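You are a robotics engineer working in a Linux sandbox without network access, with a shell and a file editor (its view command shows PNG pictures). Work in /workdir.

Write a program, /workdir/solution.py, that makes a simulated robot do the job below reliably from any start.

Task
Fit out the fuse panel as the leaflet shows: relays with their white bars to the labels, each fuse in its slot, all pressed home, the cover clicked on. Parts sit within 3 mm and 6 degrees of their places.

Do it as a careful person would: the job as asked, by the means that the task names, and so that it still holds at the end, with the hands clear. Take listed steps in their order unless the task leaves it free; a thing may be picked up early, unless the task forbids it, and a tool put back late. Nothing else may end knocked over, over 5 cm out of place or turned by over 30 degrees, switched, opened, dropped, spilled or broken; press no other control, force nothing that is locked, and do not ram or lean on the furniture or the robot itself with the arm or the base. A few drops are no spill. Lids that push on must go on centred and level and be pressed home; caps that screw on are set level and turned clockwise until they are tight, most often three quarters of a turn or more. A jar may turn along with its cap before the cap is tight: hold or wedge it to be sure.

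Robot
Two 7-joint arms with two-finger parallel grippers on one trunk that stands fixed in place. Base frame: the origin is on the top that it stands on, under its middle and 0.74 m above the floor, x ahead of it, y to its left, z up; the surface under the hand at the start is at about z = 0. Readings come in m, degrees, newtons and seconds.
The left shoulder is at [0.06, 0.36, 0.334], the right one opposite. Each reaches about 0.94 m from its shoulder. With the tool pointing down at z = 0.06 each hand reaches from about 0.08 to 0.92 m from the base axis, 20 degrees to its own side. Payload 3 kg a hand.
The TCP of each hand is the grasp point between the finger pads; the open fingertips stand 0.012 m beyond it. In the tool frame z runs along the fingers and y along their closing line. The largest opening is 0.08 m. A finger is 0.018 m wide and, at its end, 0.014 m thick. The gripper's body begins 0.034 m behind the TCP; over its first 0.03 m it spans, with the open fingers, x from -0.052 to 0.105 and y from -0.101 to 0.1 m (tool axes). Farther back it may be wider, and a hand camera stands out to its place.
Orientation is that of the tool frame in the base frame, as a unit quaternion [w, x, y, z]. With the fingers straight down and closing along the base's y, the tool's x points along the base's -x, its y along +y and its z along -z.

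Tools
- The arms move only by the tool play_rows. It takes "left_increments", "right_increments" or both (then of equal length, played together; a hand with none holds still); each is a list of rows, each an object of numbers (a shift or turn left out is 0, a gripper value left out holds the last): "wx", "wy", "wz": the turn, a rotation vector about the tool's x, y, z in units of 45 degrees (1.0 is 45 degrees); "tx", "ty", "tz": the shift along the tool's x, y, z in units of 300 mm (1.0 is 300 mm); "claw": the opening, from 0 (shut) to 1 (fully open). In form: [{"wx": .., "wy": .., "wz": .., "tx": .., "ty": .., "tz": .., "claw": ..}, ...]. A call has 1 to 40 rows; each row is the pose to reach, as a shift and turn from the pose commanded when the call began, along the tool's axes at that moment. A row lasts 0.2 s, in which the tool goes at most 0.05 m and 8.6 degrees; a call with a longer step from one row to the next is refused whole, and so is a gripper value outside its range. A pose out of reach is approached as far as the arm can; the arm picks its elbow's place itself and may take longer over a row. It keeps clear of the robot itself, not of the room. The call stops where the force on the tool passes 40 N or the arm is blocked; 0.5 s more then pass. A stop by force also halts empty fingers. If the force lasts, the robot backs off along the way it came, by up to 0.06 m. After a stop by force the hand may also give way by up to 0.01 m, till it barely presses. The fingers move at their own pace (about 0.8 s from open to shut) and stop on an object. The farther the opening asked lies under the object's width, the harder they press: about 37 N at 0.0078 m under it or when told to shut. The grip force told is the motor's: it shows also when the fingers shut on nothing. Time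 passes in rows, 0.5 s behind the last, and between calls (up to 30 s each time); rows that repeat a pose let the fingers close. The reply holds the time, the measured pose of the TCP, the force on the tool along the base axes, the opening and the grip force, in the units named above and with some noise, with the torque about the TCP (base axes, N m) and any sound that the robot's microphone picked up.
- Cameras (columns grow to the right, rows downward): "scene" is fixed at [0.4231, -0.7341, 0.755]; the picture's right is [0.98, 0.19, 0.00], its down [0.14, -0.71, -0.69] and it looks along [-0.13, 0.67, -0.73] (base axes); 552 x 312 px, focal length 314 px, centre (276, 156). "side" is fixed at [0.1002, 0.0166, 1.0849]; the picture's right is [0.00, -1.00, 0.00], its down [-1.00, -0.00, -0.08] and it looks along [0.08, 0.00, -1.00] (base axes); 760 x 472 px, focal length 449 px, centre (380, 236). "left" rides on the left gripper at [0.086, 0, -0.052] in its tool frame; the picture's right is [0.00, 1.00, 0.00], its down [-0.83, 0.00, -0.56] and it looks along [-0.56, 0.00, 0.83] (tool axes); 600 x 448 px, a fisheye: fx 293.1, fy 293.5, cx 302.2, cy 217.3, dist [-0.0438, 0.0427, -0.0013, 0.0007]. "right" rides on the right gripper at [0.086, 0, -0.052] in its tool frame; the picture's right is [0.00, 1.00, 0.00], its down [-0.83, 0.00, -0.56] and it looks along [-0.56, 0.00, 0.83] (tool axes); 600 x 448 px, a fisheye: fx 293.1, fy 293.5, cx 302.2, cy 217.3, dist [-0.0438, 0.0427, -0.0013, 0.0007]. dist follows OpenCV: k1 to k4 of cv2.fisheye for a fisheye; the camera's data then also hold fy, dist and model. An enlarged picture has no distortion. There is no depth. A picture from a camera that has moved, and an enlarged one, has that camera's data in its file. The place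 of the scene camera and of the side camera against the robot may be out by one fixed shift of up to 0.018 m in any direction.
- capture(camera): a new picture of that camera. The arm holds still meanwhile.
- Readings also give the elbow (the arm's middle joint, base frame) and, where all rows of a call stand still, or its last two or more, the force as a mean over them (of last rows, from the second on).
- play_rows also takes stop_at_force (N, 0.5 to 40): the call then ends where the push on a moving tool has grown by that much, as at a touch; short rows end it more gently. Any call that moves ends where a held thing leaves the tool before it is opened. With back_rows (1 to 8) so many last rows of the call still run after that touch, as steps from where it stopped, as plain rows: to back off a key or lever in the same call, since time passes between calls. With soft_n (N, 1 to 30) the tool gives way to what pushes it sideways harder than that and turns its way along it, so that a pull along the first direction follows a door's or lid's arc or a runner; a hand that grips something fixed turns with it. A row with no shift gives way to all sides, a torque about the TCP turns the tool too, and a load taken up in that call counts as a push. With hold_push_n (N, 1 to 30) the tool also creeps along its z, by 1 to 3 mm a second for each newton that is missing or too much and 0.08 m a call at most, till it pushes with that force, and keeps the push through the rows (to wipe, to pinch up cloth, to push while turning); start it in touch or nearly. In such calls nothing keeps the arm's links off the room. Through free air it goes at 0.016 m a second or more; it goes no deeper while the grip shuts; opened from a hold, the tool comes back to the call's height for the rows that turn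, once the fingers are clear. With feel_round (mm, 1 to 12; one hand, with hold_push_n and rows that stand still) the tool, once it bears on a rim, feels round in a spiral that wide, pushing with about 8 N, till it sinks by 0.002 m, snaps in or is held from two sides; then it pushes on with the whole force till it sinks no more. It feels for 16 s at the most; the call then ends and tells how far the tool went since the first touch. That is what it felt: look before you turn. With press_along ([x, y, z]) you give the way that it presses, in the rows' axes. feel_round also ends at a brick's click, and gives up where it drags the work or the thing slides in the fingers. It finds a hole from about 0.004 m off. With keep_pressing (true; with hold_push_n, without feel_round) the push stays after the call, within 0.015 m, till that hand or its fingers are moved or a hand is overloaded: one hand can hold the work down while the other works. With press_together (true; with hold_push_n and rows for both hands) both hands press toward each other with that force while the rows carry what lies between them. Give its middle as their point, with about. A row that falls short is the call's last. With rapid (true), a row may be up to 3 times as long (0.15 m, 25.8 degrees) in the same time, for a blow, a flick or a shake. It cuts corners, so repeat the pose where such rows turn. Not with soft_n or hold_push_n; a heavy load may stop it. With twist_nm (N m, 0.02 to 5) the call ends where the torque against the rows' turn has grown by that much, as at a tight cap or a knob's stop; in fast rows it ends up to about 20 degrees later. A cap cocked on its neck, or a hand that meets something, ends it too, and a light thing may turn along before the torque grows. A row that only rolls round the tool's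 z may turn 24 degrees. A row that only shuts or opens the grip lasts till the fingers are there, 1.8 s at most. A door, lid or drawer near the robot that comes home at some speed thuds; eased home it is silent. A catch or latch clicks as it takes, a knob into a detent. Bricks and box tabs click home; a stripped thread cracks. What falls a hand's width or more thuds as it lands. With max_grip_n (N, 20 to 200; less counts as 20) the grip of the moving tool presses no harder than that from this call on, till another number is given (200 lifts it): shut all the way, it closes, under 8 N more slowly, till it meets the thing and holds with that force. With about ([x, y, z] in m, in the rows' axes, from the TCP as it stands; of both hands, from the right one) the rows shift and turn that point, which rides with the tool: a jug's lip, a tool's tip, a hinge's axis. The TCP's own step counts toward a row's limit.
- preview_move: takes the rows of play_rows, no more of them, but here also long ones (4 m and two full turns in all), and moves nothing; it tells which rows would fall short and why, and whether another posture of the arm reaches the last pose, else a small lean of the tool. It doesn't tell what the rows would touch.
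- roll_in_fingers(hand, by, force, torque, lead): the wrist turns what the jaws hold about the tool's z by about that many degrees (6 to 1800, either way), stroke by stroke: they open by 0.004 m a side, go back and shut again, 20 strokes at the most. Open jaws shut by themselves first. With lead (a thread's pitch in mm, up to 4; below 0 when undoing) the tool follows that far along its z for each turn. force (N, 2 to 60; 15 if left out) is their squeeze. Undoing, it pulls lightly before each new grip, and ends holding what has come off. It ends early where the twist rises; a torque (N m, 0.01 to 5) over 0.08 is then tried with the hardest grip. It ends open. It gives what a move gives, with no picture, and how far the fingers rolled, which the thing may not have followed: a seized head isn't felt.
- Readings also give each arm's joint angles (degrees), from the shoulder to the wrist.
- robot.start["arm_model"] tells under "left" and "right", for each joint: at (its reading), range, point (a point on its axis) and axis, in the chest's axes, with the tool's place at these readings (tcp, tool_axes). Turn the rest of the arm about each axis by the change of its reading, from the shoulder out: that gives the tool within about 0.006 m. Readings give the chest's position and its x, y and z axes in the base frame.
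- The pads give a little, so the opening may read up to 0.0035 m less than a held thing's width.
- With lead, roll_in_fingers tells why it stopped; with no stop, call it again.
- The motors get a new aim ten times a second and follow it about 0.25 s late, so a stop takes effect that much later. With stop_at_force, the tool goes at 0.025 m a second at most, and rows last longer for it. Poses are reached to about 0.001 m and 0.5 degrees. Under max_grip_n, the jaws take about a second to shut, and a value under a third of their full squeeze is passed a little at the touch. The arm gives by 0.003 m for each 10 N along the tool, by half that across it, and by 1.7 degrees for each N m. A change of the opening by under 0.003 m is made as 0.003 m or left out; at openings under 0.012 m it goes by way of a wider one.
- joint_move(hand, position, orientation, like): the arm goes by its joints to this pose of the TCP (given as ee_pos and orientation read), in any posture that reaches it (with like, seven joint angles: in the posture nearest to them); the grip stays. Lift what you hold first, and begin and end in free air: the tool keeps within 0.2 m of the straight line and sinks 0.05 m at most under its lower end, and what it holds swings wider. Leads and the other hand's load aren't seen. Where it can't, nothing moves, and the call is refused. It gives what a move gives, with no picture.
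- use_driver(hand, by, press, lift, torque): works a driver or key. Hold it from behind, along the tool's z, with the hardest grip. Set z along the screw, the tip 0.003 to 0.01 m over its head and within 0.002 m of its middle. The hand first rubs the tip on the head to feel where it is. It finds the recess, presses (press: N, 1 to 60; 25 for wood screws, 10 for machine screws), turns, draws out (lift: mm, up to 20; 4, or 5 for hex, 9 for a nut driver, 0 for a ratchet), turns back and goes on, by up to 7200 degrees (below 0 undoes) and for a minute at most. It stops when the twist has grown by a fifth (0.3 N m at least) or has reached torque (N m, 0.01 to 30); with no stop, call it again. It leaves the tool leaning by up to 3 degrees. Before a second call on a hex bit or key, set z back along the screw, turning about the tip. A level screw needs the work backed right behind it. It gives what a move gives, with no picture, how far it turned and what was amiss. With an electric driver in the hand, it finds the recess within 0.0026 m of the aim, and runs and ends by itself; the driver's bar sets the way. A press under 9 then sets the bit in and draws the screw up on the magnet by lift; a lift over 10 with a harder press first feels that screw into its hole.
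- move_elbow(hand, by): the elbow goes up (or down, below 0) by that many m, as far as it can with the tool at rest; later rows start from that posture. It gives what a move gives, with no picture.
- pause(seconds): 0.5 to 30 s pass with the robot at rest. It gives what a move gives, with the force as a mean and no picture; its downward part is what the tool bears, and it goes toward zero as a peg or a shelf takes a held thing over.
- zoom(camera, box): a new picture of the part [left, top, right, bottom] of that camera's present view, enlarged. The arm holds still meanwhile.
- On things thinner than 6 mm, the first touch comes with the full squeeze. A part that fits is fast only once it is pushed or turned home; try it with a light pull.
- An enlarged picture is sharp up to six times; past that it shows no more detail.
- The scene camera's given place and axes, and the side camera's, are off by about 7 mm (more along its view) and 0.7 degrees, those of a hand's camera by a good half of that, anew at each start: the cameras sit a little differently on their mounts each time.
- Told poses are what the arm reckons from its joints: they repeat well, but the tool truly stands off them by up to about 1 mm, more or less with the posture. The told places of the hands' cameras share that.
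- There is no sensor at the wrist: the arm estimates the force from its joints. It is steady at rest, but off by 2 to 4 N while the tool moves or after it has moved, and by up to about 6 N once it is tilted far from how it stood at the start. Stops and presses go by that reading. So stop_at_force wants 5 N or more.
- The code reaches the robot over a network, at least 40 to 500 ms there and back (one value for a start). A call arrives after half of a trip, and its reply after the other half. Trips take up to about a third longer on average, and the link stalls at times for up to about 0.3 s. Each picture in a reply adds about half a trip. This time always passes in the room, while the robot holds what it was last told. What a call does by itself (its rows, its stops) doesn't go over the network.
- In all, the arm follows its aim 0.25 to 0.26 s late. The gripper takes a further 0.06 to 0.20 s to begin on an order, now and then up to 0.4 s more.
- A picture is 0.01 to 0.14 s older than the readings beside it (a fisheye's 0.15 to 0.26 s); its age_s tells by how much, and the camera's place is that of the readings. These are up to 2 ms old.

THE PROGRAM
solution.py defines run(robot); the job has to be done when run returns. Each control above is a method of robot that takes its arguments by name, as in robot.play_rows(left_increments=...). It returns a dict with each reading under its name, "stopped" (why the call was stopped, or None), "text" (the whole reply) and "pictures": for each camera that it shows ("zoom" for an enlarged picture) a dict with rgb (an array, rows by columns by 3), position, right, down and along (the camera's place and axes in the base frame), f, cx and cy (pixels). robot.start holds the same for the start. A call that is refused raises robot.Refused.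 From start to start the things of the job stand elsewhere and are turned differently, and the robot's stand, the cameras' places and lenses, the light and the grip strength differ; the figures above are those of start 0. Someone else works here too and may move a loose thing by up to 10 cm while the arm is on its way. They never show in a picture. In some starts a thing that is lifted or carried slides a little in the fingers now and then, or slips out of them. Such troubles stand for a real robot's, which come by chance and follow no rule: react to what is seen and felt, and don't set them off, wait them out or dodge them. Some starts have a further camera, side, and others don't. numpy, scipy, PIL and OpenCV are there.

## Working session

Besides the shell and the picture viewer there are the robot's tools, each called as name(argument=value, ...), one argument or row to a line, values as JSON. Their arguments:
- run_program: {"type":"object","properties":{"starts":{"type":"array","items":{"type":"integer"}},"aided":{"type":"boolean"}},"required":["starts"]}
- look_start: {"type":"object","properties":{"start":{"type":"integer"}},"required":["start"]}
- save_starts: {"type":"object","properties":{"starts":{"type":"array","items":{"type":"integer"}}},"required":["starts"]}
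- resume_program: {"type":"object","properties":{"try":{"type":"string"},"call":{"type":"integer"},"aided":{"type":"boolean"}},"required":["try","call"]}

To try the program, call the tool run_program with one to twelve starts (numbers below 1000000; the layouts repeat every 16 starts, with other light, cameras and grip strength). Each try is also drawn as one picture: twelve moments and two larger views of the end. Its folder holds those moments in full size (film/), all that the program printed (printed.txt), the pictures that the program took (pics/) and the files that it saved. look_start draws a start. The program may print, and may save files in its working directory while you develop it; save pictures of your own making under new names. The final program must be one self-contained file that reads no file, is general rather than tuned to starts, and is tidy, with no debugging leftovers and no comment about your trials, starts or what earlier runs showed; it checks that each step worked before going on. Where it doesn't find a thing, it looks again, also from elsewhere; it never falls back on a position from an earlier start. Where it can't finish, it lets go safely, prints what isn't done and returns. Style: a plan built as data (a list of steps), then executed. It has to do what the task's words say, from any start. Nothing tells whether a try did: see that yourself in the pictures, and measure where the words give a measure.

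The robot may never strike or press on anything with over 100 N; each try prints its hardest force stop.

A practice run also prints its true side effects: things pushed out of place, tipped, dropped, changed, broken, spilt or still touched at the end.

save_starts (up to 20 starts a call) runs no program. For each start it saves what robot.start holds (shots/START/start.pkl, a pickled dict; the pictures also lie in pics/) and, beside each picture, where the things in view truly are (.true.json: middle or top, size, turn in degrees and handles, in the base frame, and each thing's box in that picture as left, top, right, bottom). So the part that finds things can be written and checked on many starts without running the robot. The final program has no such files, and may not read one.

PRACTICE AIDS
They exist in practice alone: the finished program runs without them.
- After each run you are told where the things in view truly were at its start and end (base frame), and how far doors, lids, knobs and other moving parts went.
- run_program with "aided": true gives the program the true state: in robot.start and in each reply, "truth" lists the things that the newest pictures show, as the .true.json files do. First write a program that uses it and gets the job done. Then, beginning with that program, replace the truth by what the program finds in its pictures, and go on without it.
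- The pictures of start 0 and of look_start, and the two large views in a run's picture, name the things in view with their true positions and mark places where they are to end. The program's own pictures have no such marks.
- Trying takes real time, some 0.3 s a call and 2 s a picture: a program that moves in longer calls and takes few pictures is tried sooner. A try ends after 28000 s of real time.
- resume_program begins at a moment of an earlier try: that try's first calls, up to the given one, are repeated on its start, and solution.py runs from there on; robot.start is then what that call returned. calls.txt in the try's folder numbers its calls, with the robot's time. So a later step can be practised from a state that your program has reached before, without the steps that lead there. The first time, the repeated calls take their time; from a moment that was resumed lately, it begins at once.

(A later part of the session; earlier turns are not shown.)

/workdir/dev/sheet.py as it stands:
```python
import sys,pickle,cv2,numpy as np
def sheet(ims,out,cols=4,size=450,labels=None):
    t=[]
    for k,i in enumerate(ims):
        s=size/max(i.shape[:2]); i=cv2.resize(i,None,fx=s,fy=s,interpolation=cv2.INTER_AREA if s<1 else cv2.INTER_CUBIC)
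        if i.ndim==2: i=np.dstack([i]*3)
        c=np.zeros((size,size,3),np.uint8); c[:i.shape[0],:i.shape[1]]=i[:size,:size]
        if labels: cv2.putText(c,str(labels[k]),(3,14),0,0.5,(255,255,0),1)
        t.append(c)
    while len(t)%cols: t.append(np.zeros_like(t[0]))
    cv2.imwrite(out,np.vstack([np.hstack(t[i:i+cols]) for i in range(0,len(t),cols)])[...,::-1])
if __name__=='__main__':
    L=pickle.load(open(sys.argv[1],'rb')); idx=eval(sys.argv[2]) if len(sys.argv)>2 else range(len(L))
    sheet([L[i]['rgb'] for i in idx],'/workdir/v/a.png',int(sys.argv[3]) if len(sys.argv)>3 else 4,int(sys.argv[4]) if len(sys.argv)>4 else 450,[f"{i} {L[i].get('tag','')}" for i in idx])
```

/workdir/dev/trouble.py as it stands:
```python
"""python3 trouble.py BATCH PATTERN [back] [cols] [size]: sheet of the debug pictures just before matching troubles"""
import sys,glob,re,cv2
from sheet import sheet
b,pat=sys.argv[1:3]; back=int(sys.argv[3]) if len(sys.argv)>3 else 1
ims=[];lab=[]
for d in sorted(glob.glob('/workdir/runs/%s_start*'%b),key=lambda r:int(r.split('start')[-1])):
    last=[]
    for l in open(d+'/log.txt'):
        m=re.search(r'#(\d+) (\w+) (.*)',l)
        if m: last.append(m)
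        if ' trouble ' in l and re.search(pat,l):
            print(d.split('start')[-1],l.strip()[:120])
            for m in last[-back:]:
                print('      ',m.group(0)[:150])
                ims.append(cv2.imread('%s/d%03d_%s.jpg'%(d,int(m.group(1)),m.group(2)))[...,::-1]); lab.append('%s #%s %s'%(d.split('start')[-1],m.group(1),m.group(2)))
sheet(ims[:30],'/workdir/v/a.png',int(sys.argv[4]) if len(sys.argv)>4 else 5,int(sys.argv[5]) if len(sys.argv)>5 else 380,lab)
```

run_program(
  starts=[234,250,266,282,236,252,237,239,241,238,244,247],
)

```text
start 234: the program ran to its end; ended at 1564 s after 862 calls; force stops 0; side effects: none; picture: runs/037_start234/film.png
truly, at the start (base frame, m): blue fuse middle [0.105, -0.169, 0.004], turned 81.0 degrees; green fuse middle [0.347, 0.116, 0.004], turned -177.0 degrees; yellow fuse middle [0.182, -0.187, 0.004], turned 128.0 degrees; red fuse middle [0.092, 0.102, 0.004], turned -156.0 degrees; orange fuse middle [0.525, 0.091, 0.004], turned 114.0 degrees; yellow fuse middle [0.43, -0.171, 0.004], turned -34.0 degrees; blue fuse middle [0.141, -0.107, 0.004], turned -57.0 degrees; green fuse middle [0.451, -0.328, 0.004], turned 5.0 degrees; grey relay middle [0.08, -0.226, 0.014], turned -41.0 degrees; grey relay middle [0.449, 0.0, 0.014], turned 107.0 degrees; brown relay middle [0.399, 0.013, 0.014], turned -96.0 degrees; clear fuse panel cover middle [0.203, -0.605, 0.03], turned -58.0 degrees; fuse panel leaflet middle [0.605, -0.194, 0.133], turned -96.0 degrees; wooden fuse holder middle [0.285, -0.02, 0.009], turned -90.0 degrees
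truly, at the end (base frame, m): blue fuse middle [0.238, -0.327, 0.038], turned 90.0 degrees; green fuse middle [0.238, -0.213, 0.038], turned -90.0 degrees; yellow fuse middle [0.238, -0.304, 0.038], turned -90.0 degrees; red fuse middle [0.238, -0.259, 0.038], turned -90.0 degrees; orange fuse middle [0.238, -0.282, 0.038], turned -90.0 degrees; yellow fuse middle [0.238, -0.235, 0.038], turned -90.0 degrees; blue fuse middle [0.238, -0.19, 0.038], turned -90.0 degrees; green fuse middle [0.238, -0.35, 0.038], turned 90.0 degrees; grey relay middle [0.291, -0.21, 0.042], turned -90.0 degrees; grey relay middle [0.291, -0.27, 0.043], turned -90.0 degrees; brown relay middle [0.291, -0.33, 0.042], turned -90.0 degrees; clear fuse panel cover middle [0.26, -0.27, 0.055], turned 90.0 degrees; new paper filter middle [0.235, 0.7, 0.028], turned -90.0 degrees; yellow foam sleeve middle [0.225, 0.805, 0.026], turned -90.0 degrees
fit the orange fuse: the orange fuse isn't seen in its slot
The panel is fitted out and closed.
real 2867

start 250: the program ran to its end; ended at 1610 s after 835 calls; force stops 1, the hardest at 40 N; side effects: none; picture: runs/037_start250/film.png
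truly, at the start (base frame, m): blue fuse middle [0.105, -0.169, 0.004], turned 81.0 degrees; green fuse middle [0.347, 0.116, 0.004], turned -177.0 degrees; yellow fuse middle [0.182, -0.187, 0.004], turned 128.0 degrees; red fuse middle [0.092, 0.102, 0.004], turned -156.0 degrees; orange fuse middle [0.525, 0.091, 0.004], turned 114.0 degrees; yellow fuse middle [0.43, -0.171, 0.004], turned -34.0 degrees; blue fuse middle [0.141, -0.107, 0.004], turned -57.0 degrees; green fuse middle [0.451, -0.328, 0.004], turned 5.0 degrees; grey relay middle [0.08, -0.226, 0.014], turned -41.0 degrees; grey relay middle [0.449, 0.0, 0.014], turned 107.0 degrees; brown relay middle [0.399, 0.013, 0.014], turned -96.0 degrees; clear fuse panel cover middle [0.203, -0.605, 0.03], turned -58.0 degrees; fuse panel leaflet middle [0.605, -0.194, 0.133], turned -96.0 degrees; wooden fuse holder middle [0.285, -0.02, 0.009], turned -90.0 degrees
truly, at the end (base frame, m): blue fuse middle [0.238, -0.327, 0.038], turned 90.0 degrees; green fuse middle [0.238, -0.35, 0.038], turned 90.0 degrees; yellow fuse middle [0.238, -0.304, 0.038], turned -90.0 degrees; red fuse middle [0.238, -0.259, 0.038], turned -90.0 degrees; orange fuse middle [0.238, -0.282, 0.038], turned 90.0 degrees; yellow fuse middle [0.238, -0.235, 0.038], turned -90.0 degrees; blue fuse middle [0.238, -0.19, 0.038], turned -90.0 degrees; green fuse middle [0.238, -0.213, 0.038], turned -90.0 degrees; grey relay middle [0.291, -0.27, 0.043], turned -90.0 degrees; grey relay middle [0.291, -0.21, 0.042], turned -91.0 degrees; brown relay middle [0.291, -0.33, 0.042], turned -90.0 degrees; clear fuse panel cover middle [0.26, -0.27, 0.055], turned 90.0 degrees; new paper filter middle [0.235, 0.7, 0.028], turned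 -90.0 degrees; yellow foam sleeve middle [0.225, 0.805, 0.026], turned -90.0 degrees
fit the grey relay: the grey relay is not in the right hand
fit the grey relay: the grey relay is not in the right hand
fit the green fuse: the green fuse is not in the right hand
The panel is fitted out and closed.
real 2871

start 266: the program ran to its end; ended at 4429 s after 1568 calls; force stops 0; side effects: none; picture: runs/037_start266/film.png
truly, at the start (base frame, m): blue fuse middle [0.105, -0.169, 0.004], turned 81.0 degrees; green fuse middle [0.347, 0.116, 0.004], turned -177.0 degrees; yellow fuse middle [0.182, -0.187, 0.004], turned 128.0 degrees; red fuse middle [0.092, 0.102, 0.004], turned -156.0 degrees; orange fuse middle [0.525, 0.091, 0.004], turned 114.0 degrees; yellow fuse middle [0.43, -0.171, 0.004], turned -34.0 degrees; blue fuse middle [0.141, -0.107, 0.004], turned -57.0 degrees; green fuse middle [0.451, -0.328, 0.004], turned 5.0 degrees; grey relay middle [0.08, -0.226, 0.014], turned -41.0 degrees; grey relay middle [0.449, 0.0, 0.014], turned 107.0 degrees; brown relay middle [0.399, 0.013, 0.014], turned -96.0 degrees; clear fuse panel cover middle [0.203, -0.605, 0.03], turned -58.0 degrees; fuse panel leaflet middle [0.605, -0.194, 0.133], turned -96.0 degrees; wooden fuse holder middle [0.285, -0.02, 0.009], turned -90.0 degrees
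truly, at the end (base frame, m): blue fuse middle [0.238, -0.328, 0.038], turned 90.0 degrees; green fuse middle [0.238, -0.35, 0.038], turned 90.0 degrees; yellow fuse middle [0.211, -0.226, 0.038], turned 0.0 degrees; red fuse middle [0.092, 0.102, 0.004], turned -156.0 degrees; orange fuse middle [-0.054, -0.182, 0.004], turned 76.0 degrees; yellow fuse middle [0.238, -0.305, 0.038], turned 90.0 degrees; blue fuse middle [0.141, -0.107, 0.004], turned -57.0 degrees; green fuse middle [0.465, -0.326, 0.004], turned 5.0 degrees; grey relay middle [0.291, -0.21, 0.042], turned -90.0 degrees; grey relay middle [0.291, -0.27, 0.042], turned -90.0 degrees; brown relay middle [0.291, -0.33, 0.042], turned -90.0 degrees; clear fuse panel cover middle [0.203, -0.605, 0.03], turned -58.0 degrees; wooden fuse holder middle [0.285, -0.02, 0.009], turned -90.0 degrees; fuse panel leaflet middle [0.605, -0.194, 0.133], turned -96.0 degrees; green scrap tray middle [0.27, 0.275, 0.018], turned -90.0 degrees; new paper filter middle [0.235, 0.7, 0.028], turned -90.0 degrees
fit the green fuse: the green fuse is not in the right hand
fit the yellow fuse: the yellow fuse isn't seen in its slot
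fit the yellow fuse: the yellow fuse is not in the right hand
fit the orange fuse: the orange fuse is not in the right hand
fit the orange fuse: the orange fuse is not in the right hand
fit the orange fuse: the orange fuse is not in the left hand
fit the orange fuse: not found: a orange fuse
fit the orange fuse: not found: a orange fuse
fit the orange fuse: not found: a orange fuse
fit the orange fuse: not found: a orange fuse
fit the orange fuse: not found: a orange fuse
fit the orange fuse: not found: a orange fuse
fit the orange fuse: not found: a orange fuse
fit the orange fuse: not found: a orange fuse
fit the orange fuse: not found: a orange fuse
fit the orange fuse: not found: a orange fuse
fit the orange fuse: not found: a orange fuse
fit the orange fuse: not found: a orange fuse
fit the orange fuse: not found: a orange fuse
LATE
real 7009

start 282: the program ran to its end; ended at 1485 s after 909 calls; force stops 0; side effects: none; picture: runs/037_start282/film.png
truly, at the start (base frame, m): blue fuse middle [0.105, -0.169, 0.004], turned 81.0 degrees; green fuse middle [0.347, 0.116, 0.004], turned -177.0 degrees; yellow fuse middle [0.182, -0.187, 0.004], turned 128.0 degrees; red fuse middle [0.092, 0.102, 0.004], turned -156.0 degrees; orange fuse middle [0.525, 0.091, 0.004], turned 114.0 degrees; yellow fuse middle [0.43, -0.171, 0.004], turned -34.0 degrees; blue fuse middle [0.141, -0.107, 0.004], turned -57.0 degrees; green fuse middle [0.451, -0.328, 0.004], turned 5.0 degrees; grey relay middle [0.08, -0.226, 0.014], turned -41.0 degrees; grey relay middle [0.449, 0.0, 0.014], turned 107.0 degrees; brown relay middle [0.399, 0.013, 0.014], turned -96.0 degrees; clear fuse panel cover middle [0.203, -0.605, 0.03], turned -58.0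 degrees; fuse panel leaflet middle [0.605, -0.194, 0.133], turned -96.0 degrees; wooden fuse holder middle [0.285, -0.02, 0.009], turned -90.0 degrees
truly, at the end (base frame, m): blue fuse middle [0.238, -0.328, 0.038], turned 90.0 degrees; green fuse middle [0.238, -0.35, 0.039], turned 90.0 degrees; yellow fuse middle [0.238, -0.305, 0.038], turned -90.0 degrees; red fuse middle [0.238, -0.259, 0.038], turned -90.0 degrees; orange fuse middle [0.238, -0.281, 0.038], turned 90.0 degrees; yellow fuse middle [0.238, -0.235, 0.038], turned -90.0 degrees; blue fuse middle [0.238, -0.19, 0.038], turned -90.0 degrees; green fuse middle [0.238, -0.213, 0.038], turned 90.0 degrees; grey relay middle [0.291, -0.21, 0.043], turned -90.0 degrees; grey relay middle [0.291, -0.27, 0.042], turned -90.0 degrees; brown relay middle [0.291, -0.33, 0.042], turned -90.0 degrees; clear fuse panel cover middle [0.26, -0.27, 0.055], turned 90.0 degrees; new paper filter middle [0.235, 0.7, 0.028], turned -90.0 degrees; yellow foam sleeve middle [0.225, 0.805, 0.026], turned -90.0 degrees
fit the green fuse: the green fuse isn't seen in its slot
The panel is fitted out and closed.
real 2807

start 236: the program ran to its end; ended at 1738 s after 966 calls; force stops 0; side effects: none; picture: runs/037_start236/film.png
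truly, at the start (base frame, m): blue fuse middle [0.284, 0.042, 0.004], turned -5.0 degrees; green fuse middle [0.181, -0.311, 0.004], turned -119.0 degrees; yellow fuse middle [0.45, 0.018, 0.004], turned 138.0 degrees; red fuse middle [0.349, 0.053, 0.004], turned -85.0 degrees; orange fuse middle [0.203, -0.025, 0.004], turned 164.0 degrees; yellow fuse middle [0.183, -0.404, 0.004], turned -30.0 degrees; blue fuse middle [0.195, -0.222, 0.004], turned 12.0 degrees; green fuse middle [0.373, -0.548, 0.004], turned -23.0 degrees; grey relay middle [0.472, -0.264, 0.014], turned -121.0 degrees; grey relay middle [0.482, -0.122, 0.014], turned 168.0 degrees; brown relay middle [0.471, -0.348, 0.014], turned -114.0 degrees; clear fuse panel cover middle [0.142, -0.559, 0.03], turned 151.0 degrees; green scrap tray middle [0.32, 0.175, 0.018], turned -90.0 degrees; fuse panel leaflet middle [0.649, -0.295, 0.133], turned -85.0 degrees; dirty paper filter middle [0.415, 0.31, 0.028], turned -90.0 degrees; wooden fuse holder middle [0.335, -0.12, 0.009], turned -90.0 degrees
truly, at the end (base frame, m): blue fuse middle [0.288, -0.428, 0.039], turned -90.0 degrees; green fuse middle [0.288, -0.312, 0.038], turned -90.0 degrees; yellow fuse middle [0.288, -0.404, 0.039], turned -90.0 degrees; red fuse middle [0.288, -0.358, 0.038], turned -90.0 degrees; orange fuse middle [0.288, -0.381, 0.039], turned -90.0 degrees; yellow fuse middle [0.288, -0.335, 0.038], turned -90.0 degrees; blue fuse middle [0.288, -0.289, 0.038], turned -90.0 degrees; green fuse middle [0.288, -0.45, 0.038], turned 90.0 degrees; grey relay middle [0.341, -0.37, 0.042], turned -90.0 degrees; grey relay middle [0.341, -0.31, 0.042], turned -90.0 degrees; brown relay middle [0.341, -0.43, 0.042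], turned -90.0 degrees; clear fuse panel cover middle [0.31, -0.37, 0.055], turned 90.0 degrees; yellow foam sleeve middle [0.275, 0.705, 0.026], turned -90.0 degrees
clear the panel's edge: no way for the right arm
clear the panel's edge: no way for the right arm
clear the panel's edge: no way for the right arm
clear the panel's edge: no way for the left arm
fit the brown relay: the relay can't be made out in the left hand
fit the brown relay: the relay can't be made out in the left hand
fit the grey relay: the grey relay is not in the right hand
fit the grey relay: the grey relay is not in the right hand
fit the green fuse: the green fuse is not in the right hand
fit the orange fuse: the orange fuse sits badly in the right hand
The panel is fitted out and closed.
real 3369

start 252: the program ran to its end; ended at 1575 s after 823 calls; force stops 0; side effects: none; picture: runs/037_start252/film.png
truly, at the start (base frame, m): blue fuse middle [0.284, 0.042, 0.004], turned -5.0 degrees; green fuse middle [0.181, -0.311, 0.004], turned -119.0 degrees; yellow fuse middle [0.45, 0.018, 0.004], turned 138.0 degrees; red fuse middle [0.349, 0.053, 0.004], turned -85.0 degrees; orange fuse middle [0.203, -0.025, 0.004], turned 164.0 degrees; yellow fuse middle [0.183, -0.404, 0.004], turned -30.0 degrees; blue fuse middle [0.195, -0.222, 0.004], turned 12.0 degrees; green fuse middle [0.373, -0.548, 0.004], turned -23.0 degrees; grey relay middle [0.472, -0.264, 0.014], turned -121.0 degrees; grey relay middle [0.482, -0.122, 0.014], turned 168.0 degrees; brown relay middle [0.471, -0.348, 0.014], turned -114.0 degrees; clear fuse panel cover middle [0.142, -0.559, 0.03], turned 151.0 degrees; fuse panel leaflet middle [0.649, -0.295, 0.133], turned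 -85.0 degrees; dirty paper filter middle [0.415, 0.31, 0.028], turned -90.0 degrees; green scrap tray middle [0.32, 0.175, 0.018], turned -90.0 degrees; wooden fuse holder middle [0.335, -0.12, 0.009], turned -90.0 degrees
truly, at the end (base frame, m): blue fuse middle [0.288, -0.427, 0.038], turned -90.0 degrees; green fuse middle [0.288, -0.45, 0.038], turned -90.0 degrees; yellow fuse middle [0.288, -0.404, 0.038], turned -90.0 degrees; red fuse middle [0.288, -0.358, 0.038], turned -90.0 degrees; orange fuse middle [0.288, -0.381, 0.039], turned -90.0 degrees; yellow fuse middle [0.288, -0.335, 0.039], turned -90.0 degrees; blue fuse middle [0.288, -0.289, 0.038], turned -90.0 degrees; green fuse middle [0.288, -0.312, 0.039], turned -90.0 degrees; grey relay middle [0.341, -0.37, 0.042], turned -90.0 degrees; grey relay middle [0.341, -0.31, 0.042], turned -90.0 degrees; brown relay middle [0.341, -0.43, 0.043], turned -90.0 degrees; clear fuse panel cover middle [0.31, -0.37, 0.055], turned -90.0 degrees; yellow foam sleeve middle [0.275, 0.705, 0.026], turned -90.0 degrees
clear the panel's edge: no way for the right arm
clear the panel's edge: no way for the right arm
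clear the panel's edge: no way for the right arm
clear the panel's edge: no way for the right arm
clear the panel's edge: no way for the left arm
fit the brown relay: the brown relay is not in the left hand
The panel is fitted out and closed.
real 3029

start 237: the program ran to its end; ended at 1340 s after 656 calls; force stops 0; side effects: none; picture: runs/037_start237/film.png
truly, at the start (base frame, m): blue fuse middle [0.246, -0.032, 0.004], turned -178.0 degrees; green fuse middle [0.485, 0.2, 0.004], turned 17.0 degrees; yellow fuse middle [0.116, 0.193, 0.004], turned -163.0 degrees; red fuse middle [0.468, -0.024, 0.004], turned -51.0 degrees; orange fuse middle [0.189, 0.062, 0.004], turned -86.0 degrees; yellow fuse middle [0.117, 0.025, 0.004], turned -36.0 degrees; blue fuse middle [0.175, 0.129, 0.004], turned 76.0 degrees; green fuse middle [0.44, -0.09, 0.004], turned 95.0 degrees; grey relay middle [0.154, -0.172, 0.014], turned 163.0 degrees; grey relay middle [0.473, 0.052, 0.014], turned 98.0 degrees; brown relay middle [0.171, -0.082, 0.014], turned -106.0 degrees; clear fuse panel cover middle [0.307, -0.454, 0.03], turned 133.0 degrees; fuse panel leaflet middle [0.607, -0.051, 0.133], turned -91.0 degrees; dirty paper filter middle [0.415, 0.51, 0.028], turned -90.0 degrees; green scrap tray middle [0.32, 0.375, 0.018], turned -90.0 degrees; wooden fuse holder middle [0.335, 0.08, 0.009], turned -90.0 degrees
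truly, at the end (base frame, m): blue fuse middle [0.288, -0.09, 0.038], turned -90.0 degrees; green fuse middle [0.288, -0.113, 0.038], turned -90.0 degrees; yellow fuse middle [0.288, -0.136, 0.039], turned -90.0 degrees; red fuse middle [0.288, -0.159, 0.038], turned -90.0 degrees; orange fuse middle [0.288, -0.182, 0.039], turned -90.0 degrees; yellow fuse middle [0.288, -0.205, 0.04], turned -90.0 degrees; blue fuse middle [0.288, -0.228, 0.038], turned -90.0 degrees; green fuse middle [0.288, -0.251, 0.038], turned -90.0 degrees; grey relay middle [0.341, -0.17, 0.043], turned -90.0 degrees; grey relay middle [0.341, -0.11, 0.042], turned -90.0 degrees; brown relay middle [0.341, -0.23, 0.042], turned -90.0 degrees; clear fuse panel cover middle [0.31, -0.17, 0.055], turned -90.0 degrees; new paper filter middle [0.285, 0.8, 0.028], turned -90.0 degrees
fit the grey relay: the grey relay isn't seen where it was left
The panel is fitted out and closed.
real 2467

start 239: the program ran to its end; ended at 1367 s after 662 calls; force stops 0; side effects: none; picture: runs/037_start239/film.png
truly, at the start (base frame, m): blue fuse middle [0.53, 0.099, 0.004], turned -84.0 degrees; green fuse middle [0.401, -0.185, 0.004], turned 156.0 degrees; yellow fuse middle [0.196, 0.189, 0.004], turned 42.0 degrees; red fuse middle [0.204, -0.283, 0.004], turned 124.0 degrees; orange fuse middle [0.475, 0.157, 0.004], turned -3.0 degrees; yellow fuse middle [0.215, -0.099, 0.004], turned -61.0 degrees; blue fuse middle [0.435, -0.114, 0.004], turned 176.0 degrees; green fuse middle [0.319, -0.335, 0.004], turned 46.0 degrees; grey relay middle [0.384, -0.042, 0.014], turned -75.0 degrees; grey relay middle [0.2, -0.006, 0.014], turned 113.0 degrees; brown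 relay middle [0.405, 0.191, 0.014], turned 174.0 degrees; clear fuse panel cover middle [0.218, -0.533, 0.03], turned 22.0 degrees; fuse panel leaflet middle [0.664, -0.139, 0.133], turned -91.0 degrees; wooden fuse holder middle [0.335, 0.08, 0.009], turned -90.0 degrees
truly, at the end (base frame, m): blue fuse middle [0.288, -0.089, 0.038], turned -90.0 degrees; green fuse middle [0.288, -0.113, 0.038], turned -90.0 degrees; yellow fuse middle [0.288, -0.204, 0.039], turned -90.0 degrees; red fuse middle [0.288, -0.159, 0.039], turned -90.0 degrees; orange fuse middle [0.288, -0.182, 0.038], turned -90.0 degrees; yellow fuse middle [0.288, -0.135, 0.038], turned -90.0 degrees; blue fuse middle [0.288, -0.227, 0.038], turned 90.0 degrees; green fuse middle [0.288, -0.251, 0.038], turned -90.0 degrees; grey relay middle [0.341, -0.17, 0.043], turned -90.0 degrees; grey relay middle [0.341, -0.11, 0.042], turned -90.0 degrees; brown relay middle [0.341, -0.23, 0.043], turned -90.0 degrees; clear fuse panel cover middle [0.31, -0.17, 0.055], turned 90.0 degrees; new paper filter middle [0.285, 0.8, 0.028], turned -90.0 degrees
fit the brown relay: the brown relay is not in the left hand
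fit the blue fuse: the blue fuse is not in the right hand
The panel is fitted out and closed.
real 2503

start 241: the program ran to its end; ended at 1220 s after 631 calls; force stops 0; side effects: none; picture: runs/037_start241/film.png
truly, at the start (base frame, m): blue fuse middle [0.479, 0.039, 0.004], turned -153.0 degrees; green fuse middle [0.301, 0.327, 0.004], turned 46.0 degrees; yellow fuse middle [0.385, 0.071, 0.004], turned -151.0 degrees; red fuse middle [0.402, 0.341, 0.004], turned -168.0 degrees; orange fuse middle [0.05, 0.192, 0.004], turned -7.0 degrees; yellow fuse middle [0.503, 0.148, 0.004], turned 20.0 degrees; blue fuse middle [0.402, 0.018, 0.004], turned 101.0 degrees; green fuse middle [0.498, 0.278, 0.004], turned 19.0 degrees; grey relay middle [0.429, -0.035, 0.014], turned 173.0 degrees; grey relay middle [0.423, -0.196, 0.014], turned -70.0 degrees; brown relay middle [0.097, 0.026, 0.014], turned 13.0 degrees; clear fuse panel cover middle [0.238, -0.318, 0.03], turned -52.0 degrees; wooden fuse holder middle [0.335, 0.18, 0.009], turned -90.0 degrees; fuse panel leaflet middle [0.644, 0.056, 0.133], turned -90.0 degrees; green scrap tray middle [0.32, 0.475, 0.018], turned -90.0 degrees; dirty paper filter middle [0.415, 0.61, 0.028], turned -90.0 degrees
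truly, at the end (base frame, m): blue fuse middle [0.288, -0.128, 0.038], turned -90.0 degrees; green fuse middle [0.288, -0.151, 0.038], turned -90.0 degrees; yellow fuse middle [0.288, -0.036, 0.038], turned -90.0 degrees; red fuse middle [0.288, -0.058, 0.038], turned 90.0 degrees; orange fuse middle [0.288, -0.081, 0.038], turned -90.0 degrees; yellow fuse middle [0.288, -0.104, 0.038], turned -90.0 degrees; blue fuse middle [0.288, 0.011, 0.039], turned -90.0 degrees; green fuse middle [0.288, -0.012, 0.038], turned -90.0 degrees; grey relay middle [0.341, -0.01, 0.042], turned -90.0 degrees; grey relay middle [0.341, -0.07, 0.042], turned -90.0 degrees; brown relay middle [0.341, -0.13, 0.042], turned -90.0 degrees; clear fuse panel cover middle [0.31, -0.07, 0.055], turned 90.0 degrees; red filter cover middle [0.28, 0.62, 0.052], turned -90.0 degrees; blue-band camshaft middle [0.276, -0.858, 0.031], turned -90.0 degrees; red-band camshaft middle [0.204, -0.858, 0.031], turned -90.0 degrees
The panel is fitted out and closed.
real 2416

start 238: the program ran to its end; ended at 1229 s after 616 calls; force stops 1, the hardest at 42 N; side effects: none; picture: runs/037_start238/film.png
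truly, at the start (base frame, m): blue fuse middle [0.462, -0.179, 0.004], turned 176.0 degrees; green fuse middle [0.119, -0.092, 0.004], turned 133.0 degrees; yellow fuse middle [0.193, 0.141, 0.004], turned -38.0 degrees; red fuse middle [0.476, 0.051, 0.004], turned -54.0 degrees; orange fuse middle [0.408, 0.199, 0.004], turned -129.0 degrees; yellow fuse middle [0.188, -0.008, 0.004], turned -157.0 degrees; blue fuse middle [0.462, -0.079, 0.004], turned -174.0 degrees; green fuse middle [0.189, -0.234, 0.004], turned 19.0 degrees; grey relay middle [0.457, -0.019, 0.014], turned 77.0 degrees; grey relay middle [0.113, 0.191, 0.014], turned 2.0 degrees; brown relay middle [0.325, 0.255, 0.014], turned -153.0 degrees; clear fuse panel cover middle [0.405, -0.478, 0.03], turned -178.0 degrees; fuse panel leaflet middle [0.619, -0.177, 0.133], turned -91.0 degrees; wooden fuse holder middle [0.335, 0.08, 0.009], turned -90.0 degrees
truly, at the end (base frame, m): blue fuse middle [0.288, -0.09, 0.039], turned -90.0 degrees; green fuse middle [0.288, -0.112, 0.038], turned -90.0 degrees; yellow fuse middle [0.288, -0.204, 0.039], turned -90.0 degrees; red fuse middle [0.288, -0.158, 0.038], turned -90.0 degrees; orange fuse middle [0.288, -0.182, 0.039], turned -90.0 degrees; yellow fuse middle [0.288, -0.135, 0.039], turned -90.0 degrees; blue fuse middle [0.288, -0.227, 0.038], turned -90.0 degrees; green fuse middle [0.288, -0.25, 0.038], turned 90.0 degrees; grey relay middle [0.341, -0.17, 0.042], turned -90.0 degrees; grey relay middle [0.341, -0.11, 0.042], turned -90.0 degrees; brown relay middle [0.341, -0.23, 0.042], turned -90.0 degrees; clear fuse panel cover middle [0.31, -0.17, 0.055], turned -90.0 degrees; new paper filter middle [0.285, 0.8, 0.028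], turned -90.0 degrees
The panel is fitted out and closed.
real 2315

start 244: the program ran to its end; ended at 1176 s after 634 calls; force stops 0; side effects: none; picture: runs/037_start244/film.png
truly, at the start (base frame, m): blue fuse middle [0.254, 0.208, 0.004], turned -148.0 degrees; green fuse middle [0.514, 0.164, 0.004], turned -112.0 degrees; yellow fuse middle [0.407, 0.203, 0.004], turned -2.0 degrees; red fuse middle [0.143, -0.078, 0.004], turned 41.0 degrees; orange fuse middle [0.327, 0.228, 0.004], turned -27.0 degrees; yellow fuse middle [0.079, -0.093, 0.004], turned -111.0 degrees; blue fuse middle [0.127, 0.065, 0.004], turned 33.0 degrees; green fuse middle [0.511, -0.041, 0.004], turned -82.0 degrees; grey relay middle [0.178, -0.235, 0.014], turned -24.0 degrees; grey relay middle [0.423, -0.039, 0.014], turned -77.0 degrees; brown relay middle [0.464, -0.115, 0.014], turned 5.0 degrees; clear fuse panel cover middle [0.351, -0.53, 0.03], turned -140.0 degrees; fuse panel leaflet middle [0.649, -0.167, 0.133], turned -92.0 degrees; dirty paper filter middle [0.415, 0.51, 0.028], turned -90.0 degrees; green scrap tray middle [0.32, 0.375, 0.018], turned -90.0 degrees; wooden fuse holder middle [0.335, 0.08, 0.009], turned -90.0 degrees
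truly, at the end (base frame, m): blue fuse middle [0.288, -0.09, 0.038], turned -90.0 degrees; green fuse middle [0.288, -0.251, 0.039], turned -90.0 degrees; yellow fuse middle [0.288, -0.136, 0.039], turned -90.0 degrees; red fuse middle [0.288, -0.158, 0.038], turned -90.0 degrees; orange fuse middle [0.288, -0.181, 0.039], turned -90.0 degrees; yellow fuse middle [0.288, -0.204, 0.039], turned 90.0 degrees; blue fuse middle [0.288, -0.227, 0.038], turned -90.0 degrees; green fuse middle [0.288, -0.112, 0.038], turned -90.0 degrees; grey relay middle [0.341, -0.11, 0.042], turned -90.0 degrees; grey relay middle [0.341, -0.17, 0.042], turned -90.0 degrees; brown relay middle [0.341, -0.23, 0.042], turned -90.0 degrees; clear fuse panel cover middle [0.31, -0.17, 0.055], turned -90.0 degrees; new paper filter middle [0.285, 0.8, 0.028], turned -90.0 degrees
fit the yellow fuse: the yellow fuse is not in the left hand
fit the yellow fuse: the yellow fuse is not in the left hand
The panel is fitted out and closed.
real 2214

start 247: the program ran to its end; ended at 1190 s after 616 calls; force stops 0; side effects: none; picture: runs/037_start247/film.png
truly, at the start (base frame, m): blue fuse middle [0.426, -0.159, 0.004], turned 169.0 degrees; green fuse middle [0.503, 0.157, 0.004], turned -71.0 degrees; yellow fuse middle [0.185, 0.129, 0.004], turned 117.0 degrees; red fuse middle [0.176, -0.141, 0.004], turned 13.0 degrees; orange fuse middle [0.342, 0.254, 0.004], turned 173.0 degrees; yellow fuse middle [0.31, 0.194, 0.004], turned -7.0 degrees; blue fuse middle [0.224, -0.06, 0.004], turned -138.0 degrees; green fuse middle [0.467, -0.036, 0.004], turned 69.0 degrees; grey relay middle [0.492, 0.048, 0.014], turned 100.0 degrees; grey relay middle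 [0.572, 0.137, 0.014], turned 45.0 degrees; brown relay middle [0.088, 0.089, 0.014], turned -44.0 degrees; clear fuse panel cover middle [0.306, -0.491, 0.03], turned -93.0 degrees; fuse panel leaflet middle [0.64, -0.147, 0.133], turned -88.0 degrees; wooden fuse holder middle [0.335, 0.08, 0.009], turned -90.0 degrees
truly, at the end (base frame, m): blue fuse middle [0.288, -0.227, 0.038], turned -90.0 degrees; green fuse middle [0.288, -0.251, 0.038], turned -90.0 degrees; yellow fuse middle [0.288, -0.204, 0.039], turned -90.0 degrees; red fuse middle [0.288, -0.158, 0.039], turned -90.0 degrees; orange fuse middle [0.288, -0.181, 0.039], turned -90.0 degrees; yellow fuse middle [0.288, -0.135, 0.038], turned -90.0 degrees; blue fuse middle [0.288, -0.09, 0.038], turned -90.0 degrees; green fuse middle [0.288, -0.113, 0.039], turned -90.0 degrees; grey relay middle [0.341, -0.17, 0.042], turned -90.0 degrees; grey relay middle [0.341, -0.11, 0.042], turned -90.0 degrees; brown relay middle [0.341, -0.23, 0.043], turned -90.0 degrees; clear fuse panel cover middle [0.31, -0.17, 0.055], turned 90.0 degrees; new paper filter middle [0.285, 0.8, 0.028], turned -90.0 degrees
clear the panel's edge: the blue fuse is not in the left hand
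The panel is fitted out and closed.
real 2181
```

```bash
cd /workdir; for r in 234 250 266 282; do echo == $r; awk '/ took \(0.00/{p=1} p&&/ entry | wedge |in_slot| trouble /{$1="";print} p&&/in_slot/{p=0}' runs/037_start$r/log.txt | cut -c1-110 | head -22; done; cd dev; python3 trouble.py 037 "isn't seen in its" 3 3 420 | cut -c1-110
```

```text
== 234
 c327 entry ([-0.20 -0.09], 0.002495, [-1.30 3.10 5.60], None)
 c330 wedge (0.004, [-4.30 3.30 5.40], -0.001695)
 c335 #52 in_slot (0.8277, [-2.04 -0.67 1.33 -0.10 -0.03 -0.28])
 c388 entry ([-0.37 0.43], 0.002369, [-1.60 3.60 8.80], None)
 c395 wedge (0.008, [-3.80 6.50 18.70], 0.0002306)
 c400 #58 in_slot (0.8179, [-1.61 -0.46 4.90 -0.02 -0.12 -0.03])
 c467 entry ([-0.50 -0.16], 0.003299, [-4.20 1.80 6.80], None)
 c471 wedge (0.005, [-3.60 5.00 11.40], -0.0004986)
 c476 #66 in_slot (0.9316, [-0.02 -1.16 9.20 0.28 0.20 -0.10])
 c525 entry ([-0.11 -0.41], 0.00318, [-1.20 2.80 6.50], None)
 c530 wedge (0.006, [-3.80 5.80 12.10], -0.0007797)
 c535 #72 in_slot (0.3268, [-1.53 2.22 0.47 0.01 -0.00 0.06])
 c598 entry ([0.26 0.04], 0.002463, [-3.00 4.90 9.10], None)
 c605 wedge (0.008, [-7.60 9.70 19.40], 3.66e-05)
 c610 #83 in_slot (0.9056, [-0.41 -1.46 8.13 0.59 -0.32 -0.03])
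== 250
 c373 entry ([0.46 -0.13], 0.00312, [-3.70 1.70 5.20], None)
 c376 wedge (0.004, [-5.60 1.20 5.50], -0.00132)
 c381 #59 in_slot (0.8413, [-2.08 -0.34 4.90 0.55 0.24 0.14])
 c436 entry ([0.33 0.60], 0.00103, [-1.10 2.80 10.30], None)
 c441 entry ([0.09 -0.11], 0.001907, [-2.70 2.70 9.40], None)
 c447 entry ([-0.56 0.40], 0.00311, [-4.00 0.70 5.10], None)
 c450 wedge (0.004, [-4.10 1.90 7.50], -0.0004102)
 c455 #69 in_slot (0.7229, [-2.21 0.43 11.36 -0.63 -0.01 -0.49])
 c523 entry ([-0.09 -0.03], 0.003548, [-3.40 3.30 5.50], None)
 c525 wedge (0.003, [-5.80 3.60 6.80], -0.0006477)
 c530 #77 in_slot (0.8912, [0.01 -0.05 8.96 -0.08 -0.28 0.03])
 c573 entry ([-0.16 -0.06], 0.003467, [-3.40 2.60 5.40], None)
 c576 wedge (0.004, [-5.60 4.20 7.10], -0.001667)
 c581 #83 in_slot (0.9343, [-0.64 -0.14 7.74 -0.00 -0.09 -0.21])
== 266
 c338 entry ([-0.25 0.57], 0.003336, [0.90 2.20 6.30], None)
 c342 wedge (0.005, [-2.20 4.40 7.30], -0.001536)
 c347 #54 in_slot (0.8315, [-1.97 0.19 5.01 -0.02 0.35 -0.12])
 c402 entry ([0.12 -0.05], 0.003498, [-2.30 3.10 6.10], None)
 c404 wedge (0.003, [-3.00 2.70 7.30], -0.0003984)
 c409 #60 in_slot (0.8922, [-1.86 -0.12 7.38 0.30 0.25 -0.11])
 c476 entry ([0.31 -0.31], 0.001027, [0.00 1.60 7.80], None)
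 c482 entry ([0.35 0.06], 0.004048, [0.70 0.40 1.00], None)
 c489 wedge (0.008, [-1.00 6.40 17.20], 0.0007521)
 c494 #70 in_slot (0.4577, [1.33 -2.24 4.18 -0.16 -0.21 -0.55])
 c583 entry ([-0.37 -0.17], 0.001379, [0.50 2.70 8.10], None)
 c588 entry ([-0.11 0.04], 0.003562, [-2.90 2.90 6.40], None)
 c590 wedge (0.003, [-3.20 2.00 4.90], -0.0006617)
 c595 #87 in_slot (0.9153, [-1.36 0.17 6.19 0.15 0.36 -0.16])
 c683 trouble fit the orange fuse: the orange fuse is not in the left hand
 c775 trouble fit the orange fuse: not found: a orange fuse
 c839 trouble fit the orange fuse: not found: a orange fuse
 c899 trouble fit the orange fuse: not found: a orange fuse
 c945 trouble fit the orange fuse: not found: a orange fuse
 c1013 trouble fit the orange fuse: not found: a orange fuse
 c1068 trouble fit the orange fuse: not found: a orange fuse
 c1131 trouble fit the orange fuse: not found: a orange fuse
== 282
 c334 entry ([-0.06 -0.14], 0.0008471, [0.40 1.90 6.60], None)
 c339 entry ([0.17 0.03], 0.00528, [2.40 -0.70 -1.50], None)
 c340 wedge (0.002, [1.20 -0.70 1.00], -0.0009801)
 c345 #54 in_slot (0.1575, [-1.02 2.45 0.08 0.05 -0.00 0.15])
 c414 entry ([0.03 -0.16], 0.001129, [0.70 2.30 6.50], None)
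 c420 entry ([-0.12 0.34], 0.003779, [-2.20 2.10 2.90], None)
 c422 wedge (0.003, [-1.50 1.30 2.50], -0.0007789)
 c427 #67 in_slot (0.7738, [-1.75 -0.42 6.05 0.04 0.05 -0.08])
 c481 entry ([0.63 -0.25], 0.001102, [0.60 -0.40 5.40], None)
 c487 entry ([0.61 -0.09], 0.0008144, [0.90 0.90 6.80], None)
 c493 entry ([0.09 -0.25], 0.002899, [0.00 0.30 5.30], None)
 c497 wedge (0.005, [-2.10 3.20 6.40], -0.002099)
 c502 #77 in_slot (0.9, [0.66 -0.07 5.62 -0.26 -0.16 -0.13])
 c567 entry ([-0.21 0.48], 0.003105, [-1.10 0.30 3.50], None)
 c569 wedge (0.003, [-0.30 0.70 4.00], -0.0001047)
 c574 #85 in_slot (0.8329, [-1.88 -0.42 6.18 -0.22 0.21 -0.26])
 c618 entry ([-0.42 0.19], 0.003356, [-0.40 2.30 4.40], None)
 c621 wedge (0.004, [-2.60 1.00 4.10], -0.001356)
 c626 #91 in_slot (0.9146, [-0.01 -0.53 7.00 -0.13 0.16 -0.16])
234 1037.3 c535 trouble fit the orange fuse: the orange fuse isn't seen in its slot
       #70 in_hand ((0.7855, 0.7667), [2.42 0.78 -0.76 -0.11 4.85 -0.14])
       #71 panel (0.9637, [0.67 -0.77 0.59 -0.27 0.15 0.14])
       #72 in_slot (0.3268, [-1.53 2.22 0.47 0.01 -0.00 0.06])
266 856.2 c494 trouble fit the yellow fuse: the yellow fuse isn't seen in its slot
       #68 in_hand ((0.7887, 0.8012), [-2.31 -0.13 -4.09 0.05 16.03 -0.09])
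       #69 panel (0.9604, [-0.05 -0.06 0.22 -0.10 0.22 0.01])
       #70 in_slot (0.4577, [1.33 -2.24 4.18 -0.16 -0.21 -0.55])
282 650.3 c345 trouble fit the green fuse: the green fuse isn't seen in its slot
       #52 in_hand ((0.8321), [0.66 0.23 -4.16 -0.32 7.07 0.31])
       #53 panel (0.9588, [-0.17 -0.47 0.10 -0.05 0.10 -0.09])
       #54 in_slot (0.1575, [-1.02 2.45 0.08 0.05 -0.00 0.15])
```

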